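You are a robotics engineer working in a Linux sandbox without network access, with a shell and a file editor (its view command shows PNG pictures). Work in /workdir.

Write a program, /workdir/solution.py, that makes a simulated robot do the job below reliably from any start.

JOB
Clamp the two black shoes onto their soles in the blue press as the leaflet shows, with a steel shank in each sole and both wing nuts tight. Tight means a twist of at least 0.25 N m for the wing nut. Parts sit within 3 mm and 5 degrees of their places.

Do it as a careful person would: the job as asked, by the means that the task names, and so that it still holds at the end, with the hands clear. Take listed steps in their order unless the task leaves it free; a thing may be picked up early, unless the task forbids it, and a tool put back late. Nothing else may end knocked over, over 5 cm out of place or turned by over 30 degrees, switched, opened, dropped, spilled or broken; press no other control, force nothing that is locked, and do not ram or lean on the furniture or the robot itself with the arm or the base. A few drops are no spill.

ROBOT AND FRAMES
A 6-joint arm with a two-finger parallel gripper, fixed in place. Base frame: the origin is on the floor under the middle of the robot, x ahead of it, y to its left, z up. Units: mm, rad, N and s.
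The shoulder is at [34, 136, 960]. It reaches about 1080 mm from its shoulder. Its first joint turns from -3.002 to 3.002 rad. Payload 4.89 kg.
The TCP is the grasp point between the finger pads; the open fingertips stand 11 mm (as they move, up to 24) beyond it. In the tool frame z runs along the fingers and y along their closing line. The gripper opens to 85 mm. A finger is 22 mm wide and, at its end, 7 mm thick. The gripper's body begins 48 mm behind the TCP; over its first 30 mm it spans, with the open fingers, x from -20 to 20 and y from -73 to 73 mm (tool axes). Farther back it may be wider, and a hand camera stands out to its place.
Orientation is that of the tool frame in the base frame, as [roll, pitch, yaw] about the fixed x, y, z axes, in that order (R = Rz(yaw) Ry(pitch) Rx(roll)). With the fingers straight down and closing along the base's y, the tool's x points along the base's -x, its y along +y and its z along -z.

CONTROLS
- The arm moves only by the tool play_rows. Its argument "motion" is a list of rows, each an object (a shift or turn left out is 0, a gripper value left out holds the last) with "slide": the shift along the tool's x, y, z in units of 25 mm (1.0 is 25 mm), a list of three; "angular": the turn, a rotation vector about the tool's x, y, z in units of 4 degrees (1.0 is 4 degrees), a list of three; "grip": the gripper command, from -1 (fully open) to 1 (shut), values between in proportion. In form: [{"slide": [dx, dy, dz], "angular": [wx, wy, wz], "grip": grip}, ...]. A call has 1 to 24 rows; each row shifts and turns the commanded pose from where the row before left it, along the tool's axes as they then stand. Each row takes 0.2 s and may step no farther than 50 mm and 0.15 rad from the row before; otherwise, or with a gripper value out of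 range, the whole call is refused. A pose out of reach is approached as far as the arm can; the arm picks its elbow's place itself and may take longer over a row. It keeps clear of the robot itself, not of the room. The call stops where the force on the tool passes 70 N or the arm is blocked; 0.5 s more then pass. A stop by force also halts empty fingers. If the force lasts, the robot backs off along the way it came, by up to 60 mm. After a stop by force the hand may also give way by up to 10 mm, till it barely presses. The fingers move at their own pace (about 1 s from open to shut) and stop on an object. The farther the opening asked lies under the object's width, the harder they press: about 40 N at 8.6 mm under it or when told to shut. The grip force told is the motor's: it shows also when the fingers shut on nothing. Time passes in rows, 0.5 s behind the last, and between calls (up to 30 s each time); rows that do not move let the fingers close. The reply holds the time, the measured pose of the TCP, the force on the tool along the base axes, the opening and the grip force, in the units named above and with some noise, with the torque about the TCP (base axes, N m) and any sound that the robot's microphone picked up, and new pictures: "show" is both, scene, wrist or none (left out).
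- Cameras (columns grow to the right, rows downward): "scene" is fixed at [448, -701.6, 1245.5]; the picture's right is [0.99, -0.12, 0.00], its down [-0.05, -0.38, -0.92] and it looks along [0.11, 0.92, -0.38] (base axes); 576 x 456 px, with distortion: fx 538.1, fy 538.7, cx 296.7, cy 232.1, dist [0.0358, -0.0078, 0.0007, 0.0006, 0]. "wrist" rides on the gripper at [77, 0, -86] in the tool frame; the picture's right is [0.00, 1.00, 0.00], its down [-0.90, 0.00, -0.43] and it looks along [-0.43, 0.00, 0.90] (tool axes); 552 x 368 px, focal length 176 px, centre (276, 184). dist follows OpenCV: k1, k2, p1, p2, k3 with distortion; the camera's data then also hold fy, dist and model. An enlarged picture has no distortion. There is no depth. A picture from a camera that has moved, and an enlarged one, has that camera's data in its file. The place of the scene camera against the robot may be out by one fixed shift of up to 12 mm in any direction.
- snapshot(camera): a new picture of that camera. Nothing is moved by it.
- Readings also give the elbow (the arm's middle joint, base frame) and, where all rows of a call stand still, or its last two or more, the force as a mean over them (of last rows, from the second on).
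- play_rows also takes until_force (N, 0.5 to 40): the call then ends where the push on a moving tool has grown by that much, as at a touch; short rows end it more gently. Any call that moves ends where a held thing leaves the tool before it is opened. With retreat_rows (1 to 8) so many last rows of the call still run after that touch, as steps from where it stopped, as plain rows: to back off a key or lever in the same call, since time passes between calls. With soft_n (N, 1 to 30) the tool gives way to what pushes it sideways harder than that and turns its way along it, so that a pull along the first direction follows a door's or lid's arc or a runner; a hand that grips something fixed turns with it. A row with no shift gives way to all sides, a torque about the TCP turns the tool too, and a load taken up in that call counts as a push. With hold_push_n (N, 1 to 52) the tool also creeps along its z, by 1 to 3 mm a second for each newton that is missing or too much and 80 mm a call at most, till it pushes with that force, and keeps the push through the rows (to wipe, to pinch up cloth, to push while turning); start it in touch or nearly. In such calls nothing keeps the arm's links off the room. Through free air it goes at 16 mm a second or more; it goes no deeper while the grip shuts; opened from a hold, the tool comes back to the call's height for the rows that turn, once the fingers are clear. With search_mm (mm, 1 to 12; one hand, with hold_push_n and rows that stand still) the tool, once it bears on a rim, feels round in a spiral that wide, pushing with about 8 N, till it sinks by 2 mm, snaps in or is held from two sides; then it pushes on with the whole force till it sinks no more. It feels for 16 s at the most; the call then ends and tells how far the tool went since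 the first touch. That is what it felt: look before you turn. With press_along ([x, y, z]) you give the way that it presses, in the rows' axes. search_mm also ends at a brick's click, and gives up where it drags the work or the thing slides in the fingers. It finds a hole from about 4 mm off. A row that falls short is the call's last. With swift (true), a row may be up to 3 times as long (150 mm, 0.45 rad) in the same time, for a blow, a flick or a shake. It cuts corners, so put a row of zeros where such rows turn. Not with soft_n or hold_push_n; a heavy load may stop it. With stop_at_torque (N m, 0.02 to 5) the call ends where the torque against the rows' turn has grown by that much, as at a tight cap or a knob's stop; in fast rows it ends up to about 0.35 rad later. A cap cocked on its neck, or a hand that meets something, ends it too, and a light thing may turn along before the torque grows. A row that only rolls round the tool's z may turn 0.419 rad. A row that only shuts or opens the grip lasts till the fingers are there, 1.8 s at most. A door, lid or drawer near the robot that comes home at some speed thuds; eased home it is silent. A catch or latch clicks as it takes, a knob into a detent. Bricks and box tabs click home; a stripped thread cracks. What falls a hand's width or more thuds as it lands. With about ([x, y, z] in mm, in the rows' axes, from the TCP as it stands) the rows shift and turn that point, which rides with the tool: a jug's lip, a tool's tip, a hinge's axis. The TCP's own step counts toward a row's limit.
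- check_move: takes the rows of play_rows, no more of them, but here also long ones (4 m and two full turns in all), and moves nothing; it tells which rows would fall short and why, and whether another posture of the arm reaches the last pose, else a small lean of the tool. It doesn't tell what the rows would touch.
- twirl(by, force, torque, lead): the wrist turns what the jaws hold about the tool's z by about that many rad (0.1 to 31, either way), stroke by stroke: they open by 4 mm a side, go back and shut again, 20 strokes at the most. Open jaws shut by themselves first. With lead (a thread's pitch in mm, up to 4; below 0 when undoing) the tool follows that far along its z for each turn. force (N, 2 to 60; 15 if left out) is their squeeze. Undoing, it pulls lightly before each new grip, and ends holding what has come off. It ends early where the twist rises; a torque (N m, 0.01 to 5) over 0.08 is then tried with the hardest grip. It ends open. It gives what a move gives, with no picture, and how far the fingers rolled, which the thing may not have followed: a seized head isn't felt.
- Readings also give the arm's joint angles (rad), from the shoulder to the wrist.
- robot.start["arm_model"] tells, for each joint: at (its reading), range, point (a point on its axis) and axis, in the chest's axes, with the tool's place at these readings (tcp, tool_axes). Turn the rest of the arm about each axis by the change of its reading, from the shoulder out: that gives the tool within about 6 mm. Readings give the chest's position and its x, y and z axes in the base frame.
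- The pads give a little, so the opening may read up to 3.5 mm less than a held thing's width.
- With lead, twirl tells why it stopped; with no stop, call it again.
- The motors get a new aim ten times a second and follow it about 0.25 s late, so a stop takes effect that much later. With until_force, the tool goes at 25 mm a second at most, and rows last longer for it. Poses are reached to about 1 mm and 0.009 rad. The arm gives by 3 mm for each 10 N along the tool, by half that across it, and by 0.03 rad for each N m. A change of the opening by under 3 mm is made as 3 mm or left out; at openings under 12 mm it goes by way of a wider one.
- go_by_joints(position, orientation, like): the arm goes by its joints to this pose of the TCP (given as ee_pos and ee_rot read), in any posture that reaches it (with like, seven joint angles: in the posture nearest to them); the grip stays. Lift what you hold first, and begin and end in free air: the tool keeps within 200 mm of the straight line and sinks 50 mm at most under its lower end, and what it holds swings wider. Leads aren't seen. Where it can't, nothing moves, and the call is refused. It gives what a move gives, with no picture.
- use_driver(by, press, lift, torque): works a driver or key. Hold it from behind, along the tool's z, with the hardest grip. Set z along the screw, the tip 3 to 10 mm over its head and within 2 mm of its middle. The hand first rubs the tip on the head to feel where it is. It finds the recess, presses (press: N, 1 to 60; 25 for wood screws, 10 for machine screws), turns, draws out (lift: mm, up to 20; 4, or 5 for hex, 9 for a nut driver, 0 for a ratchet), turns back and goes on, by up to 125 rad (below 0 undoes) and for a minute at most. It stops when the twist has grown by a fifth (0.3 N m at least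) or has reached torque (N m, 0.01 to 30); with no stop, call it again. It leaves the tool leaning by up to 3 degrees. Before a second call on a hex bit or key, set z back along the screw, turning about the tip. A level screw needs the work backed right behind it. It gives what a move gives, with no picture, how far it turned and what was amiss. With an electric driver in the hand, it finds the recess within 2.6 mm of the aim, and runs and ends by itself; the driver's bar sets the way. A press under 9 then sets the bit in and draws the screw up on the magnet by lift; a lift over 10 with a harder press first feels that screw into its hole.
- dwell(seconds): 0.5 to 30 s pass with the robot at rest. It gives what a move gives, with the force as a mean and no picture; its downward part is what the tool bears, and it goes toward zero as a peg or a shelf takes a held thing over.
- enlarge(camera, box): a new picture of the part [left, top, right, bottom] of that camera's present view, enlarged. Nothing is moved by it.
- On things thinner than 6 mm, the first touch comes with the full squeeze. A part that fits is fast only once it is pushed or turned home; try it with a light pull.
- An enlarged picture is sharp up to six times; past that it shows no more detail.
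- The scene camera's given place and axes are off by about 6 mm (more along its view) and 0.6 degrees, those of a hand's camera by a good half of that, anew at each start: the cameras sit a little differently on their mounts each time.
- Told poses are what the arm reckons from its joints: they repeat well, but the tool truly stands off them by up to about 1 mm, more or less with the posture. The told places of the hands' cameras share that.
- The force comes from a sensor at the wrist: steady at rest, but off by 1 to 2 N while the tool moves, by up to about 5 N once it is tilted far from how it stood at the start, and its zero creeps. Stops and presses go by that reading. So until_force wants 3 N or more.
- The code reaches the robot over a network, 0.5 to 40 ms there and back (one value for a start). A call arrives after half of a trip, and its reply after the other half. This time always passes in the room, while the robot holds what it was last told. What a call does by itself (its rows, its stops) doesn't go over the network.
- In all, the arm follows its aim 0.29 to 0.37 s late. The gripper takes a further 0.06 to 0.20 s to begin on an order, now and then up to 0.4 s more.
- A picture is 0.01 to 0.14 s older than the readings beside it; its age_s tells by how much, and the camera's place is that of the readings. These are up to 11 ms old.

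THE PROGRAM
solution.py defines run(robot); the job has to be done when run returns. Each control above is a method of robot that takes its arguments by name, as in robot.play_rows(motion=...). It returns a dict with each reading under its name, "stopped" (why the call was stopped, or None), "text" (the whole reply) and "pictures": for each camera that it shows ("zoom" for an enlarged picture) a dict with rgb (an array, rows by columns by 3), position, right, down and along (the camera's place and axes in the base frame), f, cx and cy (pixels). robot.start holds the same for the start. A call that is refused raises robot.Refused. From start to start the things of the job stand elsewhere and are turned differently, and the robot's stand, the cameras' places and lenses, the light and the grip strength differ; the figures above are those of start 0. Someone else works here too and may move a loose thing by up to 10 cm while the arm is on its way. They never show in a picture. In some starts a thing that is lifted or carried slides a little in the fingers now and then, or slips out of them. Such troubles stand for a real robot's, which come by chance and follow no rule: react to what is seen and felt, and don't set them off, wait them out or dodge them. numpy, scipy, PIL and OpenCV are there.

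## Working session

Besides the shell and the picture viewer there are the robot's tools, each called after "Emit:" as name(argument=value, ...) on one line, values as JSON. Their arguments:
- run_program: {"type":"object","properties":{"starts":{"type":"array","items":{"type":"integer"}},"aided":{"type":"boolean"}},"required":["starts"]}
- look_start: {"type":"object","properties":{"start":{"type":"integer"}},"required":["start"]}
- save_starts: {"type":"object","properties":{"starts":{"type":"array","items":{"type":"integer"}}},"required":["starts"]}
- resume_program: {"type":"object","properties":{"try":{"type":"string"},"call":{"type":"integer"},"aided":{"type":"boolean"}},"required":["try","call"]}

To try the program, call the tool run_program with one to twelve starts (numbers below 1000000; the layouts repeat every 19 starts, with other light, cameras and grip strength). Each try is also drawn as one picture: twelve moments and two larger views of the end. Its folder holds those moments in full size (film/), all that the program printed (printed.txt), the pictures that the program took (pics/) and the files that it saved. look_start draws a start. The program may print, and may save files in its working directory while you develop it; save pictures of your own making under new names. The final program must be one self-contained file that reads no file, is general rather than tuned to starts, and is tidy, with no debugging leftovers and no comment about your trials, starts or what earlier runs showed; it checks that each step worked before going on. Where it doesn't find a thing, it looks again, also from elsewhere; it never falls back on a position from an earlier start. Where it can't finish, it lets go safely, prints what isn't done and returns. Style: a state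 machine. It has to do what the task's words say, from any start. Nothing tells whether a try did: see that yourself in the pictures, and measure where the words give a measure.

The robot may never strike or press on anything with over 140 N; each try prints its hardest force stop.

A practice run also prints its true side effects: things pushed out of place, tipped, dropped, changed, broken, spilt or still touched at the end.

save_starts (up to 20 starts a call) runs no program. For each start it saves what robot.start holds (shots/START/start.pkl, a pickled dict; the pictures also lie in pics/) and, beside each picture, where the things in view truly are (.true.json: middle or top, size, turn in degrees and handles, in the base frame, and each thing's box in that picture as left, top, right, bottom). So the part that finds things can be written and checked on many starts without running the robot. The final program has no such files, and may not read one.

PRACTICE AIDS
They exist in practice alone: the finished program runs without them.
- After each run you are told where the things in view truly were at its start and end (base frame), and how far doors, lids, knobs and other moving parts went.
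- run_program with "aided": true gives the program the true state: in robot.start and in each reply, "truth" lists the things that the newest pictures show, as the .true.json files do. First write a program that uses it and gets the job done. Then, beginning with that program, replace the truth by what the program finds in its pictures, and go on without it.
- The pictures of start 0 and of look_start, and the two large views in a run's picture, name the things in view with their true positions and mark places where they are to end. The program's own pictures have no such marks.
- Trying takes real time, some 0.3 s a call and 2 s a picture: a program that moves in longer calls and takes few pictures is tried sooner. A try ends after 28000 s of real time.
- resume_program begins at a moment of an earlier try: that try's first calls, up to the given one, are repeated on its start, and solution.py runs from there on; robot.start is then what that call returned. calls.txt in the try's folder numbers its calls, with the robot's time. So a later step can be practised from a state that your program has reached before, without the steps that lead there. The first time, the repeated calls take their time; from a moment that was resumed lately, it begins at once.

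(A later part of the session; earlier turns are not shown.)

```bash
cd /workdir; cat src/h_worker.py
```

```text
# ---------------------------------------------------------------- handling

CLEAR_OF_WINGS = 58
# The twist in N m that is aimed at, and the least that is taken for tight.
TIGHT_TORQUE, LEAST_TORQUE = 0.5, 0.35


class Worker:
    """Looks at things, takes them, sets them down and turns the wing nuts."""

    def __init__(self, robot):
        self.robot, self.arm = robot, Arm(robot)
        self.planner = Planner(self.arm)
        self.things = self.planner.things
        self.lens = robot.start["pictures"]["wrist"]
        self.home = self.arm.pose
        self.mount = inv(self.home) @ told_pose(self.lens)
        self.white, self.toppled = (0.0, 0.0), []
        self.held = self.in_hand = self.grasp = self.taken_at = self.taken_width = None

    # ---- looking

    def picture(self, box):
        self.arm.rest()
        return self.robot.enlarge(camera="wrist", box=[int(edge) for edge in box])["pictures"]["zoom"]

    def look(self, box):
        picture = self.picture(box)
        fingers = fingers_shape(round(max(0, self.arm.opening - 3 * bool(self.held))))
        return View(picture, self.arm.pose @ self.mount, self.white, [(fingers, self.arm.pose)])

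    def look_at(self, shape, pose, margin=15.0):
        """A view that frames the shape at that pose."""
        size = np.array(self.lens["rgb"].shape[1::-1])
        points = apply(inv(self.arm.pose @ self.mount) @ pose, shape.points)
        scale = self.lens["f"] / np.maximum(points[:, 2:], 20)
        low = np.clip(((points[:, :2] - margin) * scale).min(axis=0) + size / 2, 0, size)
        high = np.clip(((points[:, :2] + margin) * scale).max(axis=0) + size / 2, 0, size)
        extent = size * max(0.25, *((high - low) / size))
        corner = np.clip((low + high - extent) / 2, 0, size - extent)
        return self.look([*corner, *(corner + extent)])

    def find_bench(self):
        """Finds the press, makes it the origin, and calibrates the hand's camera on it."""
        arm = self.arm
        arm.set_frame(shift(z=BENCH_HEIGHT))
        pictures = [self.robot.snapshot(camera=camera)["pictures"][camera] for camera in ("scene", "wrist")]
        views = [View(picture, inv(arm.frame) @ told_pose(picture)) for picture in pictures]
        press, score = best_fit(find_press(view, (-300, -700), (1100, 1100)) for view in views)
        print("press", score)
        if score < SEEN_AGAIN:
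            raise Retry("the press is not in sight")
        arm.set_frame(arm.frame @ flat(*press[:2, 3], 0, yaw_of(press)))
        self.move(shift(z=max(0, 320 - arm.aim[2, 3])) @ arm.aim, opening=FULL_OPENING)
        pictures, tools = [], []
        for pose in (hand(-10, 0, 300), hand(-10, 0, 300, -90), hand(-10, 0, 300, 90), hand(0, 0, 200)):
            self.move(hand(-10, 0, 300), pose)
            pictures.append(self.picture([110, 30, 442, 251]))
            tools.append(arm.pose)
        press, score = find_press(View(pictures[0], tools[0] @ self.mount), (-200, -200), (200, 200))
        print("press", score)
        if score < SEEN_AGAIN:
            raise Retry("the press is not where it seemed to be")
        mount, press, score = calibrate(pictures, tools, self.mount, press)
        print("press", score)
        if score < SEEN_AGAIN:
            raise Retry("the pictures of the press do not agree")
        self.mount = mount
        view = View(pictures[0], inv(press) @ tools[0] @ self.mount)
        footprints = np.linspace([[-90, y, PAD_TOP] for y in (SOLE_Y, -SOLE_Y)], [[30, y, PAD_TOP] for y in (SOLE_Y, -SOLE_Y)], 20)
        self.white = np.median(tint_of(sample(view.levels, view.project(footprints))), axis=(0, 1))
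        arm.set_frame(arm.frame @ press)

    def step_aside(self, count):
        """Moves the hand to another place beside the one it started at, to look from there."""
        self.arm.set_frame(np.eye(4))
        self.move(turn(EZ, 8 * (count % 3 + 1) * (-1) ** count) @ self.home)

    def look_from(self, station):
        self.travel(self.planner.within_reach(station), FULL_OPENING)
        return self.look([96, 0, 456, 240])

    def survey(self, things, line, fallen):
        """Looks for the things all along the bench. Doubtful finds are noted for a closer look."""
        views = [self.look_from(hand(line, y, 275)) for y in range(-450, 451, 150)]
        for thing in things:
            others = self.planner.obstacles(thing)
            under_saddles = [flat(*at[:2, 3], 0, yaw_of(at)) for shape, at in others if shape is SADDLE.shape]
            thing.pose, score = thing.kind.search(views, others, fallen, under_saddles if thing.kind is REST else ())
            if score < max(SEEN, thing.kind.sure) or fallen:
                thing.lose(thing.pose)
            if thing.kind is WASHER and fallen:
                self.topple(thing, views)

    def look_for(self, thing):
        """Looks for a lost thing near its hint, first widely and then closely."""
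        hint, thing.hint, others = thing.hint, None, self.planner.obstacles(thing)
        x, y = np.clip(hint[:2, 3], [-40, -400], [70, 390])
        wide = [self.look_from(hand(x + ahead, y + aside, 260)) for ahead, aside in ((-20, -70), (-20, 70), (70, 0))]
        below = [shift(z=-fall) @ hint for fall in np.arange(0, hint[2, 3] + 10, 10)]
        pose, score = thing.kind.search(wide, others, True, below)
        if pose is not None:
            x, y = np.clip(pose[:2, 3] + [30, 0], [-60, -410], [130, 400])
            close = []
            for aside in (60, -60):
                self.travel(self.planner.within_reach(hand(x, y + aside, 200)))
                close.append(self.look_at(thing.shape, pose, 30))
            pose, score = thing.kind.search(close, others, True, [pose])
        thing.pose = pose if score > thing.kind.sure else None
        if thing.kind is WASHER and thing.pose is None:
            self.topple(thing, wide)

    def topple(self, washer, views):
        """If the lost washer stands on its edge, pushes it over with the shut fingers and notes where to look for it."""
        obstacles = self.planner.obstacles()
        standing, score = find_standing_washer(views, obstacles)
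        if score < SEEN_BY_GLINT or sum(apart(standing, earlier)[0] < 15 for earlier in self.toppled) > 1:
            return
        strokes = [[Grasp(0, 0, 0, (0, y, 3), yaw, pitch) for y in (20 * side, -4 * side)]
                   for side, yaw, pitch in itertools.product((1, -1), range(0, 360, 45), (0, 20, -20, 40, -40))]
        costs = [sum(self.planner.hand_cost(standing @ end.pose, end, obstacles) for end in stroke) for stroke in strokes]
        if min(costs) < np.inf:
            start, end = (standing @ end.pose for end in strokes[np.argmin(costs)])
            self.toppled.append(standing)
            washer.lose(standing)
            self.travel(start @ shift(z=-STAND_OFF), 0)
            self.arm.move(start, end, step=5, until_force=5)
            self.move(self.arm.aim @ shift(z=-STAND_OFF), step=10)

    def measure(self, thing, views, rough=False):
        others, pose = self.planner.obstacles(thing), thing.pose
        if rough and thing.kind is NUT and tilt_of(pose) < 45:
            pose, _ = best_fit(NUT.fit(pose @ turn(EZ, yaw), views, others, 3) for yaw in range(-84, 90, 12))
        if rough:
            pose, _ = thing.kind.polish(pose, views, others)
        pose, score = thing.kind.settle(pose, views, others)
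        if score < SEEN_AGAIN:
            thing.lose(thing.pose)
            raise Retry(f"the {thing.name} is not where it should be")
        thing.pose = pose

    def has_slid(self, just_taken=False):
        """Measures how the held thing sits in the fingers, and tells whether that has changed."""
        self.check_hold()
        thing = self.held
        view = self.look_at(thing.shape, self.arm.pose @ self.in_hand)
        self.check_hold()
        tool, others = self.arm.pose, self.planner.obstacles(thing)
        shape = thing.shape.narrowed(self.arm.opening / SOLE_WAIST) if thing.name == "sole" else thing.shape
        shape = shape.colourless if thing.kind in STEEL else shape
        before, pads = tool @ self.in_hand, tool @ shift(z=fingertip(self.arm.opening) - 6)

        def swung(pitches):
            return best_fit(align(shape, pads @ turn(EY, pitch) @ inv(pads) @ before, [view],
                                  np.r_[3, 0.7, 3, np.radians([0.3, 5, 1])], 5, others, pads) for pitch in pitches)

        same, same_score = align(shape, before, [view], np.r_[0, 0.7, 0, np.radians([0, 0, 1])], 1.5, others, pads)
        slid, slid_score = swung((0, 5, -5))
        if slid_score < SEEN:
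            slid, slid_score = swung(range(-60, 61, 5))
        marks = view.edges_of(shape, same, others)[0][:, 0]
        rays = [apply(pose, marks) - view.eye for pose in (same, slid)]
        seen_shift = np.linalg.norm(np.cross(unit(rays[0]), rays[1]), axis=1).max(initial=0)
        changed = seen_shift > 0.7 and slid_score > same_score + 0.08 + 0.004 * seen_shift
        if changed or just_taken:
            self.in_hand = inv(tool) @ (slid if changed else same)
        self.debug = (same_score, slid_score, seen_shift, inv(pads) @ slid @ inv(same) @ pads)
        return changed

    def check_hold(self):
        arm, thing = self.arm, self.held
        if thing is None or arm.opening > 2.5 and abs(arm.opening - self.taken_width) < 6:
            return
        if arm.opening <= 2.5 or thing.kind is WASHER:
            self.held = None
            thing.lose(arm.pose @ self.in_hand)
            raise Dropped(f"the {thing.name} has slipped out of the fingers")
        self.taken_width = arm.opening
        self.in_hand = inv(arm.pose) @ shift(z=-25) @ arm.pose @ self.in_hand
        raise Retry(f"the {thing.name} has nearly slipped out of the fingers")

    # ---- moving

    def travel(self, goal, opening=None, **options):
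        """Goes to the goal by a clear way. The fingers narrow before it and widen after it."""
        arm = self.arm
        if opening is not None and opening < arm.opening - 3:
            arm.grip(opening)
        cargo = [(fingers_shape(round(arm.opening)), np.eye(4))]
        if self.held:
            cargo.append((self.held.shape, self.in_hand))
        way = self.planner.way(goal, cargo, self.planner.obstacles(self.held))
        self.move(*way, step=25 if self.held else 45, **options)
        if opening is not None and opening > arm.opening + 3:
            arm.grip(opening)

    def move(self, *poses, **options):
        stopped = self.arm.move(*poses, **options)
        if stopped:
            self.arm.rest()
            self.check_hold()
            raise Retry(f"the arm stopped: {stopped}")

    def hover(self, goal, points):
        """Comes down to the goal until the points, in the tool frame, truly stand over their places."""
        for allowed in np.linspace(0.2, 0.5, 8) * (1 + np.ptp(points, axis=0).max() / 400):
            self.move(nudged(goal, np.r_[1, 1, 4, [0.012] * 3]), goal, goal)
            if np.linalg.norm((apply(self.arm.pose, points) - apply(goal, points))[:, :2], axis=1).max() < allowed:
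                break

    def look_aside(self, thing):
        """A view of the thing from its side, which shows its height and how it leans."""
        across = 130 * unit(np.cross(thing.pose[:3, 0], EZ) if thing.shape.ball[1] > 30 else EY)
        x, y, z = min((thing.pose[:3, 3] + across, thing.pose[:3, 3] - across), key=lambda spot: np.hypot(spot[0] + 99, spot[1]))
        station = hand(*np.clip([x + 40, y], [-100, -470], [100, 460]), max(z + 80, 130 if abs(y) > 230 else 185))
        self.travel(self.planner.within_reach(station), FULL_OPENING)
        return self.look_at(thing.shape, thing.pose, 25)

    def inspect(self, thing):
        """Measures a thing from above and from its side."""
        x, y, z = thing.pose[:3, 3]
        if np.linalg.norm(apply(inv(self.arm.aim), [x, y, z]) - 90 * EZ) > 95:
            self.travel(self.planner.within_reach(hand(min(x, 120), np.clip(y, -470, 460), max(z + 80, 185))), FULL_OPENING)
        self.measure(thing, [self.look_at(thing.shape, thing.pose), self.look_aside(thing)], rough=True)

    def tell_ends(self, saddle):
        """Finds which end of an upright saddle has the leg, which does not show from above."""
        views, others = [self.look_aside(saddle)], self.planner.obstacles(saddle)
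        saddle.pose, _ = SADDLE.polish(saddle.pose, views, others, [turn(EZ, 180)])
        self.measure(saddle, views)

    def take(self, thing, grasp):
        arm, planned = self.arm, thing.pose
        if thing.kind is SADDLE and tilt_of(planned) < 45 and planned[2, 3] < REST_TOP:
            self.tell_ends(thing)
        above = planned @ grasp.pose @ shift(z=-STAND_OFF)
        cramped = clearance([(fingers_shape(FULL_OPENING), above)], self.planner.obstacles(), 6) < 6
        self.travel(above, grasp.opening if cramped else FULL_OPENING)
        views = [self.look_at(thing.shape, planned)]
        self.measure(thing, views, rough=True)
        if thing.kind.offset(planned, thing.pose) > 5 or self.planner.crowds_arm(thing.pose @ grasp.pose):
            raise Retry(f"the {thing.name} lies otherwise than expected")
        arm.grip(grasp.opening)
        self.move(thing.pose @ grasp.pose @ shift(z=-25), step=5, until_force=10)
        views.append(self.look_at(thing.shape, thing.pose))
        self.measure(thing, views)
        goal = thing.pose @ grasp.pose
        if self.planner.crowds_arm(goal):
            raise Retry(f"the arm has no room at the {thing.name}")
        arm.move(goal @ shift(z=-22), goal @ shift(z=grasp.dig), step=3, until_force=6)
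        if (inv(goal) @ arm.pose)[2, 3] < -2.5:
            thing.lose(thing.pose)
            raise Retry(f"something is in the way to the {thing.name}")
        views.append(self.look_at(thing.shape, thing.pose))
        self.measure(thing, views)
        arm.grip(0)
        if not 0.75 * grasp.width - 1 < arm.opening < grasp.width + 5:
            arm.grip(grasp.opening)
            raise Retry(f"the fingers missed the {thing.name}")
        self.held, self.grasp, self.taken_at, self.taken_width = thing, grasp, arm.pose, arm.opening
        self.in_hand = inv(arm.pose) @ thing.pose
        self.in_hand = shift(y=-(self.in_hand @ grasp.pose @ shift(z=fingertip(grasp.width)))[1, 3]) @ self.in_hand
        self.move(shift(z=30) @ arm.aim, step=8)
        self.has_slid(just_taken=True)

    def set_down(self, target, goal):
        """Carries the held thing to the goal and lowers it home."""
        arm, thing = self.arm, self.held
        marks = thing.shape.bounds if target.marks is None else target.marks

        def tool_at(height):
            tool = shift(z=height) @ goal @ inv(self.in_hand)
            if apart(tool, goal @ self.grasp.pose)[1] > 15:
                raise Retry(f"the {thing.name} has swung round in the fingers")
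            return tool

        def height():
            return np.mean(apply(arm.pose @ self.in_hand, marks) - apply(goal, marks), axis=0)[2] - target.drop

        self.travel(tool_at(target.entry + 30))
        self.has_slid()
        for _ in range(5):
            self.move(tool_at(target.entry + 25), tool_at(target.entry + 7), step=5, until_force=10)
            self.hover(tool_at(target.entry + 3), apply(self.in_hand, marks))
            if self.has_slid():
                continue
            arm.move(shift(z=(target.drop or -3) - target.entry - 3) @ arm.aim, step=2, until_force=7)
            if height() > 2.5 and target.tight:
                arm.move(shift(z=-height() - 1) @ arm.aim, step=1, until_force=8)
            if height() > 2.5 and target.tight:
                arm.play([{}] * 4, arm.aim, hold_push_n=8, search_mm=4, press_along=(-arm.aim[2, :3]).tolist())
            if abs(arm.opening - self.taken_width) > 6:
                thing.lose(goal)
                self.let_go()
                raise Dropped(f"the {thing.name} has left the fingers at its place")
            if height() < (2.5 if target.tight else 7):
                return
            self.move(shift(z=target.entry + 5 - height()) @ arm.aim, step=5)
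        raise Retry(f"the {thing.name} does not go home")

    def lay_down(self, tool, **options):
        """Carries the held thing, however it may hang, to above that tool pose and lowers it until it touches."""
        hangs = max(0, -apply(tool @ self.in_hand, self.held.shape.points)[:, 2].min())
        self.travel(shift(z=25 + hangs) @ tool, **options)
        self.arm.move(shift(z=-1) @ tool, step=3, until_force=7)
        self.check_hold()

    def nudge(self, shank, home):
        """Wipes a shank's raised end off the edge of the recess with the shut fingers."""
        arm, end = self.arm, np.copysign(shank.shape.bounds[1, 0] + 11, shank.pose[2, 0])
        height = PAD_TOP + SOLE_FLOOR + fingertip(0)
        start = hand(*apply(shank.pose, [1.1 * end, 0, 0])[:2], height)
        self.travel(shift(z=20) @ start, 0)
        arm.move(shift(z=-2) @ start, step=2, until_force=4)
        arm.move(shift(*apply(home, [0.98 * end, 0, 0])[:2] - start[:2, 3]) @ arm.aim, step=1, until_force=8)
        self.move(shift(z=STAND_OFF) @ arm.aim, step=20)

    def free_hand(self):
        """Puts back or lets go what the hand holds, and draws the hand clear."""
        arm = self.arm
        arm.rest()
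        self.check_hold()
        if self.held:
            self.put_back()
            return
        if arm.reading["finger_force"] > 5 and arm.opening > 2.5:
            arm.grip(arm.opening + 10)
        if clearance([(fingers_shape(round(arm.opening)), arm.aim)], self.planner.obstacles(), 20) < 20:
            arm.move(arm.aim @ shift(z=-30), step=8)
        arm.move(shift(z=max(0, 200 - arm.aim[2, 3])) @ arm.aim, step=20)

    def put_back(self):
        """Lowers the held thing where it was taken or, failing that, where the hand is, and lets it go."""
        arm, thing = self.arm, self.held
        try:
            self.lay_down(self.taken_at, until_force=15)
        except Dropped:
            raise
        except Retry:
            arm.move(shift(z=25 - arm.aim[2, 3]) @ arm.aim, step=4, until_force=7)
        thing.lose(arm.pose @ inv(self.taken_at) @ thing.pose)
        self.let_go()

    def let_go(self, opening=0):
        """Opens the fingers and draws them back. A sole that clings to one is pressed down and let go anew."""
        arm, thing, tool = self.arm, self.held, self.arm.aim
        opening = max(opening, self.grasp.opening, arm.opening + 5)
        for last_try in (False, False, True):
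            for width in np.arange(opening, self.grasp.width + 3, -11)[::-1]:
                arm.grip(width)
            self.held = None
            self.move(tool @ shift(z=-25), step=8)
            self.move(tool @ shift(z=-STAND_OFF), step=20)
            if last_try or thing.name != "sole" or not self.came_along(thing, tool):
                return
            arm.move(tool @ shift(z=5), step=4, until_force=7)
            arm.grip(0)

    def came_along(self, thing, left_at):
        """Whether the thing shows at one of the fingers rather than where the hand left it."""
        tool, play = self.arm.pose, (self.arm.opening - self.taken_width) / 2
        views, others = [self.look_at(thing.shape, tool @ self.in_hand)], self.planner.obstacles(thing)
        stayed, *came = (thing.kind.polish(carrier @ self.in_hand, views, others, wobble=4)[1]
                         for carrier in (left_at, tool @ shift(y=play), tool @ shift(y=-play)))
        return max(came) > max(stayed, SEEN_AGAIN)

    # ---- wing nuts

    def twist(self, seat, degrees, step, **options):
        """Turns the hand clockwise down the stud's thread. Returns why it stopped early, or None."""
        arm = self.arm
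        angles = np.linspace(0, degrees, int(np.ceil(degrees / step)) + 1)[1:25]
        poses = [seat @ flat(0, 0, -THREAD_PITCH * angle / 360, -angle) @ inv(seat) @ arm.aim for angle in angles]
        return arm.play(rows_through(arm.aim, poses), poses[-1], **options)

    def stroke(self, nut, seat, **options):
        """Turns the gripped nut on as far as the wrist goes. Returns whether it met resistance."""
        before = heading_of(self.arm.pose)
        stopped = self.twist(seat, before + 90, 8, stop_at_torque=0.22, **options)
        turned = (before - heading_of(self.arm.pose) + 45) % 360 - 45
        nut.pose = flat(*seat[:2, 3], nut.pose[2, 3] - THREAD_PITCH * turned / 360, yaw_of(nut.pose) - turned)
        return bool(stopped) and "torque" in stopped

    def start_thread(self, nut, seat):
        """Gives the held nut its first turn on the stud's tip, under a light push."""
        nut.pose, self.held = self.arm.pose @ self.in_hand, None
        self.stroke(nut, seat, hold_push_n=5)

    def grip_nut(self, nut, seat):
        """Takes a nut on its stud by the hub, with the wrist wound back as far as the wings allow."""
        arm, height = self.arm, max(nut.pose[2, 3], seat[2, 3]) + 2.5 + fingertip(HUB_WIDTH)
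        tool = hand(*seat[:2, 3], height, 20 + wrap(yaw_of(nut.pose) - HUB_FLAT - 20, 180))
        if apart(arm.aim, tool)[0] > 10:
            self.travel(shift(z=40) @ tool, CLEAR_OF_WINGS)
            self.move(tool, step=5, until_force=8)
        else:
            arm.grip(CLEAR_OF_WINGS)
            middle = (heading_of(arm.aim) + heading_of(tool)) / 2
            self.move(hand(*tool[:3, 3], middle), tool)
        arm.rest()
        zero = arm.torque[2]
        arm.grip(0)
        if not 16 < arm.opening < 28:
            raise Retry("the fingers missed the wing nut")
        return zero

    def run_down(self, nut, seat):
        """Turns the nut down its stud until it bears."""
        for options in [{"hold_push_n": 5}] + [{}] * 18:
            self.grip_nut(nut, seat)
            if self.stroke(nut, seat, **options):
                break
        self.leave_nut(nut)
        if nut.pose[2, 3] > seat[2, 3] + 3:
            raise Retry("the wing nut stands too high")

    def tighten(self, nut, seat):
        """Turns the nut on in small steps. Returns the steady twist that it bore."""
        arm, borne = self.arm, 0.0
        zero = self.grip_nut(nut, seat)
        for _ in range(50):
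            self.twist(seat, 3, 3)
            arm.rest()
            borne = arm.torque[2] - zero
            if borne > TIGHT_TORQUE:
                break
        self.leave_nut(nut)
        return borne

    def leave_nut(self, nut):
        """Lets go of a nut on its stud and sees how it stands."""
        self.arm.grip(CLEAR_OF_WINGS)
        self.move(shift(z=40) @ self.arm.aim, step=15)
        self.measure(nut, [self.look_at(nut.shape, nut.pose)], rough=True)
```

```bash
cd /workdir; cat src/i_job.py; cat tools/hook.py
```

```text
# ---------------------------------------------------------------- the job

SIDES = {1: "left ", -1: "right ", 0: ""}
# The leaflet's steps, each a kind of thing and the side of the press that it goes to.
STEPS = [(SOLES[1], 1), (SOLES[-1], -1), (SHANK, 1), (SHANK, -1), (SHOES[1], 1), (SHOES[-1], -1),
         (SADDLE, 1), (SADDLE, -1), (BEAM, 0), (WASHER, 1), (WASHER, -1), (NUT, 1), (NUT, -1)]
SURVEY_LINES = (55, 125, -20)
MOST_TROUBLES, MOST_ERRANDS = 18, 16

State = enum.Enum("State", "CALIBRATE SURVEY SEARCH CHOOSE FETCH PLACE CHECK NUDGE THREAD RUN_DOWN TIGHTEN "
                           "RECOVER FINISH DONE")


def sits_well(kind, miss):
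    """Whether a thing that misses its target by this pose needs no more moving."""
    aside, above = np.linalg.norm(miss[:2, 3]), miss[2, 3]
    if kind is NUT:
        return aside < 4 and abs(above + 5) < 9 and tilt_of(miss) < 12
    if kind is WASHER:
        return aside < 2.5 and abs(above) < 2.5 and tilt_of(miss) < 10
    rise = np.max(np.abs(miss[2, :2]) * np.ptp(kind.shape.bounds, axis=0)[:2])
    level = rise < (1.6 if kind is SHANK else 6) and miss[2, 2] > 0
    straight = abs(yaw_of(miss)) < (1.6 if kind is SADDLE else 3.5)
    return level and straight and np.hypot(aside, above) < 2.2


class Job:
    """The state machine. Each state is a method that returns the next state."""

    def __init__(self, robot):
        self.robot, self.worker = robot, Worker(robot)
        self.arm, self.planner, self.things = self.worker.arm, self.worker.planner, self.worker.things
        self.placed, self.snug, self.tight = {}, set(), set()
        self.handled = []
        self.errand = self.step = None
        self.calibrated = False
        self.progress = self.troubles = self.surveys = self.errands = 0

    def run(self):
        state = State.CALIBRATE
        while state is not State.DONE:
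            try:
                state = getattr(self, state.name.lower())()
            except (Retry, self.robot.Refused) as trouble:
                print(f"{state.name}: {trouble}")
                self.note(trouble, state)
                state = State.RECOVER if self.troubles < MOST_TROUBLES else State.FINISH

    def note(self, trouble, state):
        """Counts the trouble against the step and the grasp. Until the beam is on, a fall casts doubt on the uppermost parts."""
        self.troubles += 1
        if isinstance(trouble, Dropped):
            for hit in (1, -1) if (BEAM, 0) not in self.placed else ():
                self.handled += [thing for (_, side), thing in self.placed.items() if side == hit][-1:]
        elif state in (State.FETCH, State.PLACE):
            self.planner.failures[self.errand.grasp] += 1

    # ---- states

    def calibrate(self):
        self.worker.find_bench()
        self.calibrated = True
        return State.SURVEY

    def survey(self):
        """Looks for the missing things all along the bench, each time from another line."""
        missing = [thing for thing in self.things if thing.pose is None]
        line = SURVEY_LINES[self.surveys]
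        self.surveys += 1
        self.worker.survey(missing, line, fallen=missing != self.things)
        return State.SEARCH

    def search(self):
        for thing in self.things:
            while thing.hint is not None:
                self.worker.look_for(thing)
        return State.CHECK

    def choose(self):
        """Plans the leaflet's next step, or an errand that makes it possible."""
        if self.slack_nuts():
            return State.RUN_DOWN
        step = next((step for step in STEPS if step not in self.placed), None)
        if step is None:
            return State.TIGHTEN
        target, (kind, _) = self.target_of(*step), step
        spare = sorted((thing for thing in self.loose() if thing.kind is kind),
                       key=lambda thing: apart(thing.pose, target.poses[0])[0])
        if spare and sits_well(kind, target.miss(spare[0])):
            self.finish_step(step, spare[0])
            return State.CHOOSE
        missing = [thing.kind for thing in self.things if thing.pose is None]
        if missing and (kind in missing or self.troubles or not self.placed) and self.surveys < len(SURVEY_LINES):
            return State.SURVEY
        self.errands += 1
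        if not spare or self.errands > MOST_ERRANDS:
            return State.FINISH
        thing, miss = spare[0], target.miss(spare[0])
        if kind is SHANK and np.all(np.abs(miss[:3, 3]) < [12, 1.5, 3]) and self.errands % 3:
            self.errand = Errand(thing, None, target, thing.pose @ inv(miss), thing.pose @ inv(miss), 0)
            return State.NUDGE
        self.errand = self.plan(thing, target)
        self.step = step if self.errand.target is target else None
        return State.FETCH

    def fetch(self):
        """Takes the errand's thing. If it is to go onto a rest, that is seen to be still there first."""
        for rest in self.loose():
            if rest.kind is REST and apart(rest.pose, self.errand.outcome)[0] < REST_TOP + 15:
                planned = rest.pose
                self.worker.inspect(rest)
                if REST.offset(planned, rest.pose) > 2:
                    return State.CHOOSE
        self.handled.append(self.errand.thing)
        self.worker.take(self.errand.thing, self.errand.grasp)
        return State.PLACE

    def place(self):
        errand = self.errand
        if errand.target.makeshift:
            self.worker.lay_down(errand.goal @ errand.grasp.pose)
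        else:
            self.worker.set_down(errand.target, errand.goal)
        if self.step and errand.thing.kind is NUT:
            return State.THREAD
        errand.thing.pose = errand.outcome
        self.worker.let_go(errand.target.opening)
        return State.CHECK

    def check(self):
        """Measures how the things that were handled or may have been hit lie now."""
        while self.handled:
            thing = self.handled.pop()
            if thing.pose is not None and thing not in self.handled:
                self.worker.inspect(thing)
        return State.CHOOSE

    def nudge(self):
        self.handled.append(self.errand.thing)
        self.worker.nudge(self.errand.thing, self.errand.goal)
        return State.CHECK

    def thread(self):
        self.worker.start_thread(self.errand.thing, self.seat(self.step[1]))
        self.finish_step(self.step, self.errand.thing)
        return State.RUN_DOWN

    def run_down(self):
        for side in self.slack_nuts():
            self.handled = [self.placed[NUT, side]]
            self.worker.run_down(self.placed[NUT, side], self.seat(side))
            self.handled = []
            self.snug.add(side)
        return State.CHOOSE

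    def tighten(self):
        """Tightens the nuts in turn, and the first once more, which the second may have eased."""
        for side in (-1, 1, -1):
            self.handled = [self.placed[NUT, side]]
            self.tight.discard(side)
            borne = self.worker.tighten(self.placed[NUT, side], self.seat(side))
            print(f"the {SIDES[side]}wing nut bears {borne:.2f} N m")
            if borne < LEAST_TORQUE:
                self.snug.discard(side)
                raise Retry("a wing nut is not tight")
            self.tight.add(side)
        return State.FINISH

    def recover(self):
        """Frees the hand. What was being handled no longer counts as placed until it is seen to be."""
        if not self.calibrated:
            self.worker.step_aside(self.troubles)
            return State.CALIBRATE
        self.placed = {step: thing for step, thing in self.placed.items() if thing not in self.handled}
        self.worker.free_hand()
        return State.SEARCH

    def finish(self):
        with contextlib.suppress(Retry, self.robot.Refused):
            self.worker.free_hand()
        self.arm.move(shift(z=max(0, 300 - self.arm.aim[2, 3])) @ self.arm.aim)
        undone = [f"the {SIDES[side]}{kind.name} is not in place" for kind, side in STEPS if (kind, side) not in self.placed]
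        undone += [f"the {SIDES[side]}wing nut is not tight" for side in (1, -1) if side not in self.tight]
        print("Not done: " + "; ".join(undone) if undone else "Done.")
        return State.DONE

    # ---- what goes where

    def finish_step(self, step, thing):
        self.placed[step] = thing
        if len(self.placed) > self.progress:
            self.progress = len(self.placed)
            self.troubles = self.surveys = self.errands = 0
            self.planner.failures.clear()

    def slack_nuts(self):
        return [side for kind, side in self.placed if kind is NUT and side not in self.snug]

    def loose(self):
        return [thing for thing in self.things if thing.pose is not None and thing not in self.placed.values()]

    def seat(self, side):
        return shift(STUD_X, side * STUD_Y, BEAM_TOP + 2)

    def target_of(self, kind, side):
        if kind.name == "sole":
            return Target([shift(0, side * SOLE_Y, PAD_TOP)], GUIDE_HEIGHT)
        if kind is SHANK or kind.name == "shoe":
            sole = self.placed[SOLES[side], side].pose
            sole = flat(*sole[:2, 3], PAD_TOP, yaw_of(sole))
            if kind is SHANK:
                return Target(kind.twins(sole @ shift(*RECESS * [1, side, 1])), 2, drop=5)
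            return Target([sole @ shift(z=SOLE_FLOOR)], 7)
        if kind is SADDLE:
            hole = apply(self.placed[SHOES[side], side].pose, LAST_HOLE)
            return Target([shift(*hole - [SADDLE_PIN_X, 0, SADDLE_BAR_Z])], 18,
                          marks=[[SADDLE_PIN_X, 0, 0]], tight=True)
        if kind is BEAM:
            return Target(kind.twins(flat(STUD_X, 0, BEAM_TOP - 9, 90)), STUD_TOP - COLLAR_TOP, tight=True)
        if kind is WASHER:
            return Target(kind.twins(self.seat(side) @ shift(z=-2)), 17, drop=7, marks=[[0, 0, 0]], tight=True)
        on_tip = flat(STUD_X, side * STUD_Y, STUD_TOP - 5, 90 + HUB_FLAT)
        return Target(kind.twins(on_tip), 5, marks=[[0, 0, 0]], tight=True, headings=(0, 180))

    def rolled_onto_rest(self, thing):
        """A target from which a saddle or the beam, held on its side, rights itself on a free rest."""
        half_width, bottom = thing.shape.bounds[1, 1], SADDLE_BAR_Z if thing.kind is SADDLE else thing.shape.bounds[0, 2]
        rests = [rest for rest in self.loose() if rest.kind is REST]
        poses, outcomes = [], []
        for rest, yaw, x, side in itertools.product(rests, (0, 180), (0, 9), (1, -1)):
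            edge = shift(0, side * half_width, bottom)
            upright = rest.pose @ flat(0, 0, REST_TOP - bottom, yaw) @ shift(x)
            rolled = upright @ edge @ turn(EX, -45 * side) @ inv(edge)
            if clearance([(thing.shape, rolled), (thing.shape, upright)], self.planner.obstacles(thing, rest), 4) >= 4:
                poses.append(rolled)
                outcomes.append(upright)
        return Target(poses, opening=70, outcomes=outcomes)

    def plan(self, thing, target):
        """The errand that brings the thing to the target, or one that rights it or clears the way for it."""
        planner, loose = self.planner, self.loose()
        loads = planner.loads_on(thing, thing.pose) + planner.loads_on(thing, target.poses[0])
        tilt, axis = tilt_of(thing.pose), unit(np.cross(thing.pose[2, :3], EZ))
        postures = [[thing.kind.resting(thing.pose)] * 2]
        if tilt > 150:
            postures = [[grounded(thing.shape, turn(EX, sign * roll)) for roll in (130, 90)] for sign in (1, -1)]
        if tilt > 45 and thing.kind in (SADDLE, BEAM):
            target = self.rolled_onto_rest(thing)
        elif (25 if thing.kind is WASHER else 45) < tilt <= 150:
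            postures = [[grounded(thing.shape, turn(axis, roll)) for roll in (37, 0)]]

        def clearings(place):
            for other in planner.neighbours(thing, 60):
                if other in loose and planner.errand(thing, place, without=other):
                    yield planner.errand(other, planner.parking(other))

        def options():
            for load in loads:
                if load in loose:
                    yield planner.errand(load, planner.parking(load))
            yield planner.errand(thing, target)
            yield from (errand for errand in clearings(target) if errand and errand.cost < MAKESHIFT)
            for aslant, posture in postures:
                yield planner.stopover(thing, target, aslant, posture)
            yield from clearings(target)
            aside = planner.parking(thing)
            yield planner.errand(thing, aside)
            yield from clearings(aside)

        errand = next(filter(None, options()), None)
        if errand is None:
            thing.lose(thing.pose)
            raise Retry(f"the {thing.name} cannot be taken as it lies")
        return errand


def run(robot):
    Job(robot).run()


# ---- development hooks
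import pickle,time,os,traceback,sys
np.set_printoptions(precision=1,suppress=True,linewidth=200)
_f=open('log.txt','w');_t0=time.process_time();_V=[];_F=[];_W=[None];_depth=[0];_truth=[None];_calls=[0]
import builtins
def L(*a): builtins.print(f'{_calls[0]:3d}',*a,file=_f,flush=True)
def p6(T): return None if T is None else ' '.join(f'{x:.1f}' for x in np.r_[T[:3,3],Rotation.from_matrix(T[:3,:3]).as_euler('xyz',degrees=True)])
def tp6(T): return p6(T@turn(EY,180))
_KEY={'sole':'gum','shoe':'black','saddle':'press saddle'}
def terr(shape,T):
    k=[k for k in ON_BENCH if k.shape is shape]
    if not _truth[0] or not k or T is None: return ''
    k=k[0];F=_W[0].arm.frame;c=apply(T,shape.bounds.mean(0))
    tr=[(c-apply(inv(F),t['centre']),wrap(yaw_of(F@T)-t['yaw'],k.period or 1e-3),t['tilt']) for t in _truth[0] if _KEY.get(k.name,k.name) in t['name'] and 'tilt' in t]
    if not tr: return ''
    e=min(tr,key=lambda e:np.linalg.norm(e[0]));return f'| err {e[0]} {e[1]:.1f} tilt {e[2]}'
_seen={}
def _changes(truth):
    w=_W[0];F=inv(w.arm.frame)
    for t in truth:
        if 'centre' not in t: continue
        old=_seen.setdefault(t['name'],[]);c=np.array(t['centre'],float)
        if any(np.linalg.norm(c-o)<3 for o in old): continue
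        old.append(c)
        if _calls[0]>36 and not (w.held and _KEY.get(w.held.name,w.held.name) in t['name']): L('  NEWPOS',t['name'],apply(F,c),round(wrap(t.get('yaw',0)+yaw_of(F))),t.get('tilt'))
CHAOS={};DRILL=[];_J=[None];_n=[0]
_chaos=[False];_dropped=collections.Counter()
LATE={};_late=[0];MOST={}
_hv=Worker.hover
def _hover(w,goal,pts):
    if _late[0]==2:
        _late[0]=0;_chaos[0]=True;d=_rng.normal(0,5,2);L('CHAOS hover',d)
        w.arm.move(shift(*d,8)@goal) if _chaos.__setitem__(0,False) is None else 0
        _chaos[0]=True;w.move(shift(*d,6)@goal)
    return _hv(w,goal,pts)
Worker.hover=_hover
_tr=Worker.travel
def _travel(w,*a,**k):
    j=_J[0]
    if w.held and not k and (DRILL and j.step or _dropped[w.held]<1 and _rng.random()<CHAOS.get(w.held.name,0)): _chaos[0]=True;_dropped[w.held]+=1;_n[0]+=1
    elif w.held and not k and j.step and _dropped[w.held]<MOST.get(w.held.name,1) and _rng.random()<LATE.get(w.held.name,0): _late[0]=_rng.integers(1,3);_dropped[w.held]+=1
    try: return _tr(w,*a,**k)
    finally: _chaos[0]=False;_late[0]*=_late[0]==2
Worker.travel=_travel
_ch,_fin,_to,_ALL=Job.choose,Job.finish,Job.target_of,list(STEPS)
def _choose(j):
    _J[0]=j
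    if DRILL:
        if _n[0]>=DRILL[0][1]+1: return _finish(j,'passed')
        if getattr(j,'_n',0)!=_n[0]: j._n=_n[0];j.troubles=j.surveys=j.errands=0;j.planner.failures.clear()
        s=_ALL[DRILL[0][0]];STEPS.remove(s);STEPS.insert(0,s)
        if j.troubles>7 or j.surveys>1: return State.FINISH
    return _ch(j)
def _finish(j,how='FAILED'):
    if DRILL:
        print('the drill',DRILL.pop(0),how,_n[0]);_n[0]=0;j.troubles=j.surveys=j.errands=0
        if DRILL: return State.RECOVER
    return _fin(j)
def _target_of(j,*a):
    if not DRILL: return _to(j,*a)
    old=j.placed;j.placed={}
    for st in _ALL[:2]+_ALL[4:6]: t=Thing(st[0]);t.pose=_to(j,*st).poses[0];j.placed[st]=t
    try: return _to(j,*a)
    finally: j.placed=old
_pl=Job.place
def _place(j):
    if DRILL and j.step and _n[0]>=DRILL[0][1]: _n[0]+=1;j.step=None;j.worker.put_back();return State.SEARCH
    return _pl(j)
Job.choose,Job.finish,Job.target_of,Job.place=_choose,_finish,_target_of,_place
_lf=Worker.look_for
def _look_for(w,th,*a):
    h=th.hint;_lf(w,th,*a);F=inv(w.arm.frame)
    tr=[(apply(F,t['centre']),t) for t in _truth[0] or [] if _KEY.get(th.name,th.name) in t['name'] and 'tilt' in t]
    c,t=min(tr,key=lambda x:np.linalg.norm((x[0]-h[:3,3])[:2]),default=(None,None))
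    L('SOUGHT',th.name,h[:3,3].round().astype(int),'true',None if t is None else (c.round().astype(int).tolist(),t['tilt']),'NOT FOUND' if th.pose is None else f'found {tilt_of(th.pose):.0f} '+terr(th.shape,th.pose).split('tilt')[0])
Worker.look_for=_look_for
class Spy:
    def __init__(s,r):
        global _rng;_rng=np.random.default_rng(int(np.sum(r.start['pictures']['wrist']['rgb'],dtype=np.int64)));s.r=r;s.start=r.start;s.Refused=r.Refused
    def __getattr__(s,n):
        def call(**k):
            drop=n=='play_rows' and _chaos[0]
            if drop:
                _chaos[0]=False;rows=k['motion'];i=_rng.integers(len(rows) if _rng.random()<.25 else min(8,len(rows)));rows=[dict(x) for x in rows[:min(i+2,14)]];i=min(i,len(rows)-1)
                rows[i]['grip']=grip_value(_W[0].arm.opening+25);k=dict(motion=rows+[{}]*7+[{'grip':1},{}])
            elif n=='play_rows' and _late[0]==1 and 1<len(k['motion'])<24 and 'slide' in k['motion'][0]:
                drop=True;_late[0]=0;rows=k['motion'];i=max(0,len(rows)-1-_rng.integers(6));rows=[dict(x) for x in rows[:i+2]]
                if i>8: s.r.play_rows(motion=rows[:i-4]);rows=rows[i-4:];i=4
                rows[i]['grip']=grip_value(_W[0].arm.opening+25);k=dict(motion=rows+[{}]*7+[{'grip':1},{}]);L('CHAOS late')
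            r=getattr(s.r,n)(**k);_calls[0]+=1
            if drop: r['stopped']='CHAOS: the held thing left the tool'
            if r.get('truth'):
                _truth[0]=r['truth'];_changes(r['truth'])
            m=k.get('motion',[])
            if 'ee_pos' in r and _W[0] and (r['stopped'] or len(k)>1 or n!='play_rows' or (m and list(m[0])==['grip'])):
                a=_W[0].arm;old=a.reading;a.reading=r
                L('  ',n[:4],{x:y for x,y in k.items() if x!='motion'} or '',tp6(a.pose),'w',r['width'],'ff',r['finger_force'],'F',a.force,'M',np.round(a.torque,2).tolist(),(r['stopped'] or '').replace('the force on the tool changed by','dF')[:90],
                  *[l for l in r['text'].split('\n') if l.split(':')[0] not in s.start and not l.startswith(('mean force','stopped','joints allow'))])
                a.reading=old
            return r
        return call
def _wrap(c,n,after):
    f=getattr(c,n)
    def g(*a,**k):
        _depth[0]+=1
        try: r=f(*a,**k)
        finally: _depth[0]-=1
        if _depth[0]==0: after(n,r,*a,**k)
        return r
    setattr(c,n,g)
def _fit(n,r,shape,name,views):
    ids=[getattr(v,'id',-1) for v in views]
    if r[0] is not None: _F.append((name,[k.shape for k in ON_BENCH].index(shape) if name!='press' else -1,r[0],ids))
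    if n!='fit' and (n!='polish' or r[1]<.6): L(f'  #{len(_F)-1}',n,name,'v',ids[-1:],p6(r[0]),f's={r[1]:.2f}',terr(shape,r[0]))
for _nm in ('fit','polish','settle'): _wrap(Kind,_nm,lambda n,r,k,pose,views,*a,**kw:_fit(n,r,k.shape,k.name,views))
_wrap(Kind,'search',lambda n,r,k,views,*a,**kw:_fit(n,r,k.shape,k.name,views))
_look=Worker.look
def _l(w,*a,**k):
    v=_look(w,*a,**k);v.id=len(_V)
    _V.append(dict(png=cv2.imencode('.png',v.rgb.astype(np.uint8))[1],f=v.focal,c=v.centre+.5,pose=v.pose,white=v.white,tool=w.arm.pose,w=w.arm.opening,things=[t.pose for t in w.things],truth=_truth[0],frame=w.arm.frame,mount=w.mount,call=_calls[0],in_hand=w.in_hand));return v
Worker.look=_l
_mh=Worker.has_slid
def _m(w,*a,**k):
    th=w.held;_depth[0]+=1
    try: r=_mh(w,*a,**k)
    finally: _depth[0]-=1
    class v: id=len(_V)-1
    d=w.debug
    _fit(('SLID ' if r else 'held ')+f'{d[1]:.2f} {d[2]:.1f} ['+p6(d[3])+']',(w.arm.pose@w.in_hand,d[0]),th.shape,th.kind.name,[v]);return r
Worker.has_slid=_m
_tk=Worker.take
def _t(w,thing,grasp,*a,**k):
    L('TAKE',thing.kind.name,p6(thing.pose),'tool',tp6(thing.pose@grasp.pose),'w',grasp.width,f'cpu {time.process_time()-_t0:.0f}');return _tk(w,thing,grasp,*a,**k)
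Worker.take=_t
_wi=Worker.__init__
def _i(w,r): _wi(w,r);_W[0]=w
Worker.__init__=_i
_ri=Retry.__init__
def _r(s,*a): L('RETRY',*a);_ri(s,*a)
Retry.__init__=_r
for _s in State:
    if hasattr(Job,_s.name.lower()):
        def _g(j,f=getattr(Job,_s.name.lower()),n=_s.name):
            L('==',n,f'cpu {time.process_time()-_t0:.0f}',(p6(j.errand.goal)+' tool '+tp6(j.errand.goal@j.errand.grasp.pose)) if n=='PLACE' else '');return f(j)
        setattr(Job,_s.name.lower(),_g)
_print=print;_P=[]
def print(*a): L('PRINT',*a);_P.append(' '.join(map(str,a)))
_run=run
def run(robot):
    try: _run(Spy(robot))
    except Exception: L(traceback.format_exc());print(traceback.format_exc()[-100:])
    L(f'cpu {time.process_time()-_t0:.0f}');_print(len(_P),_P[-1][:100])
    pickle.dump((_V,_F),open('views.pkl','wb'))
```

View /workdir/runs/041_start252/film.png

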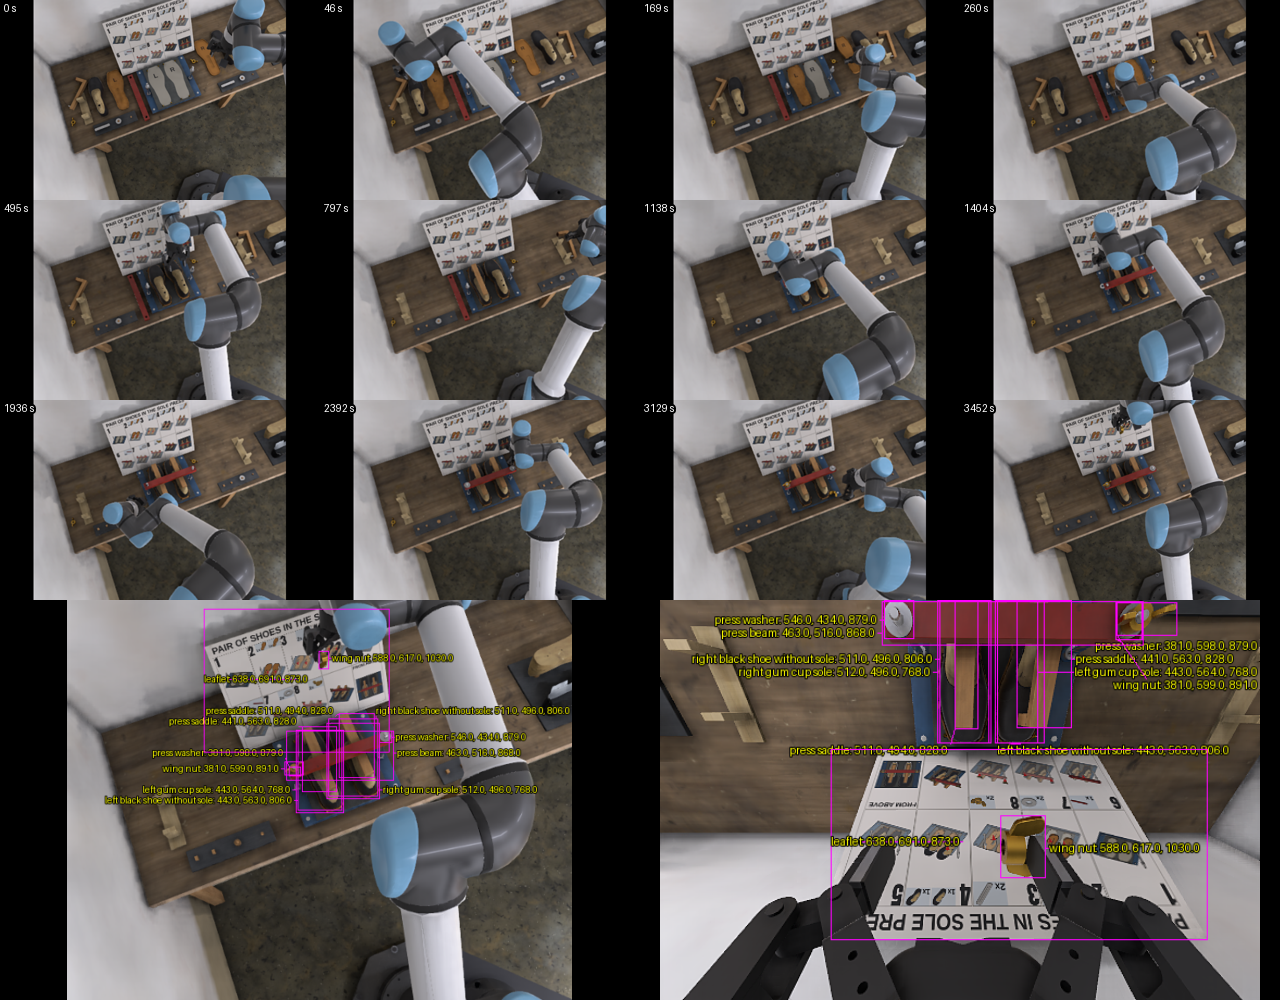

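```bash
cd /workdir; cat tools/tr.sh tools/lg.sh; bash tools/tr.sh 041 | cut -c1-170 | head -70
```

```text
# tr.sh RUNNUMBER : the troubles of each start
for d in /workdir/runs/$1*; do echo -n "${d##*start}: "; grep -E "SOUGHT|RETRY|Error|PRINT (the|Not|Done)|thud|crack" $d/log.txt | grep -v 'has slipped' | sed -E 's/ RETRY//; s/ SOUGHT//; s/\| err//; s/ the (left|right) wing nut bears//; s/ N m//; s/^( ?[0-9]+) .*(thud|crack).*/\1 \2/; s/ PRINT//; s/; the commanded.*//; s/ the / /g' | tr -s ' ' | cut -c1-100 | awk '{k=$0; sub(/^ ?[0-9]+/,"",k); if(k!=p) printf "%s;",$0; else printf "+"; p=k}'; echo; done
# lg.sh RUN [from to]  : overview, or all lines of these calls
f=$(ls -d /workdir/runs/$1* | head -1)/log.txt
if [ -z "$2" ]; then grep -E "TAKE|SOUGHT|RETRY|SLID|NEWPOS|Error|PRINT (the|Not|Done)" $f | grep -vE "NEWPOS.*(flap|last|rest|board|leaflet)" | sed -E 's/ tool .*//; s/TAKE ([a-z ]+) (-?[0-9]+)\.[0-9] (-?[0-9]+)\.[0-9] (-?[0-9]+).*/TAKE \1 \2 \3 \4/; s/ v \[.*s=/ s=/; s/; the commanded.*//' | cut -c1-120 | tr -s ' ' | tr '\n' ';'; echo
else awk -v a=$2 -v b=$3 '$1>=a && $1<=b' $f | sed -E "s/\{'until_force': ([0-9]+)\}/uf\1/; s/stopped in row ([0-9]+): dF.*/STOP\1/; s/-0\.0\b/0/g" | tr -s ' ' | cut -c1-${4:-150}; fi
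252:  19 washer [-24 124 160] true ([11, 281, 1], 0) NOT FOUND; 35 washer [ 20 270 12] true ([11, 281, 1], 0) found 0 [0.1 0.4 1. ] 0.0 ; 47 fingers missed washer; 97 was
```

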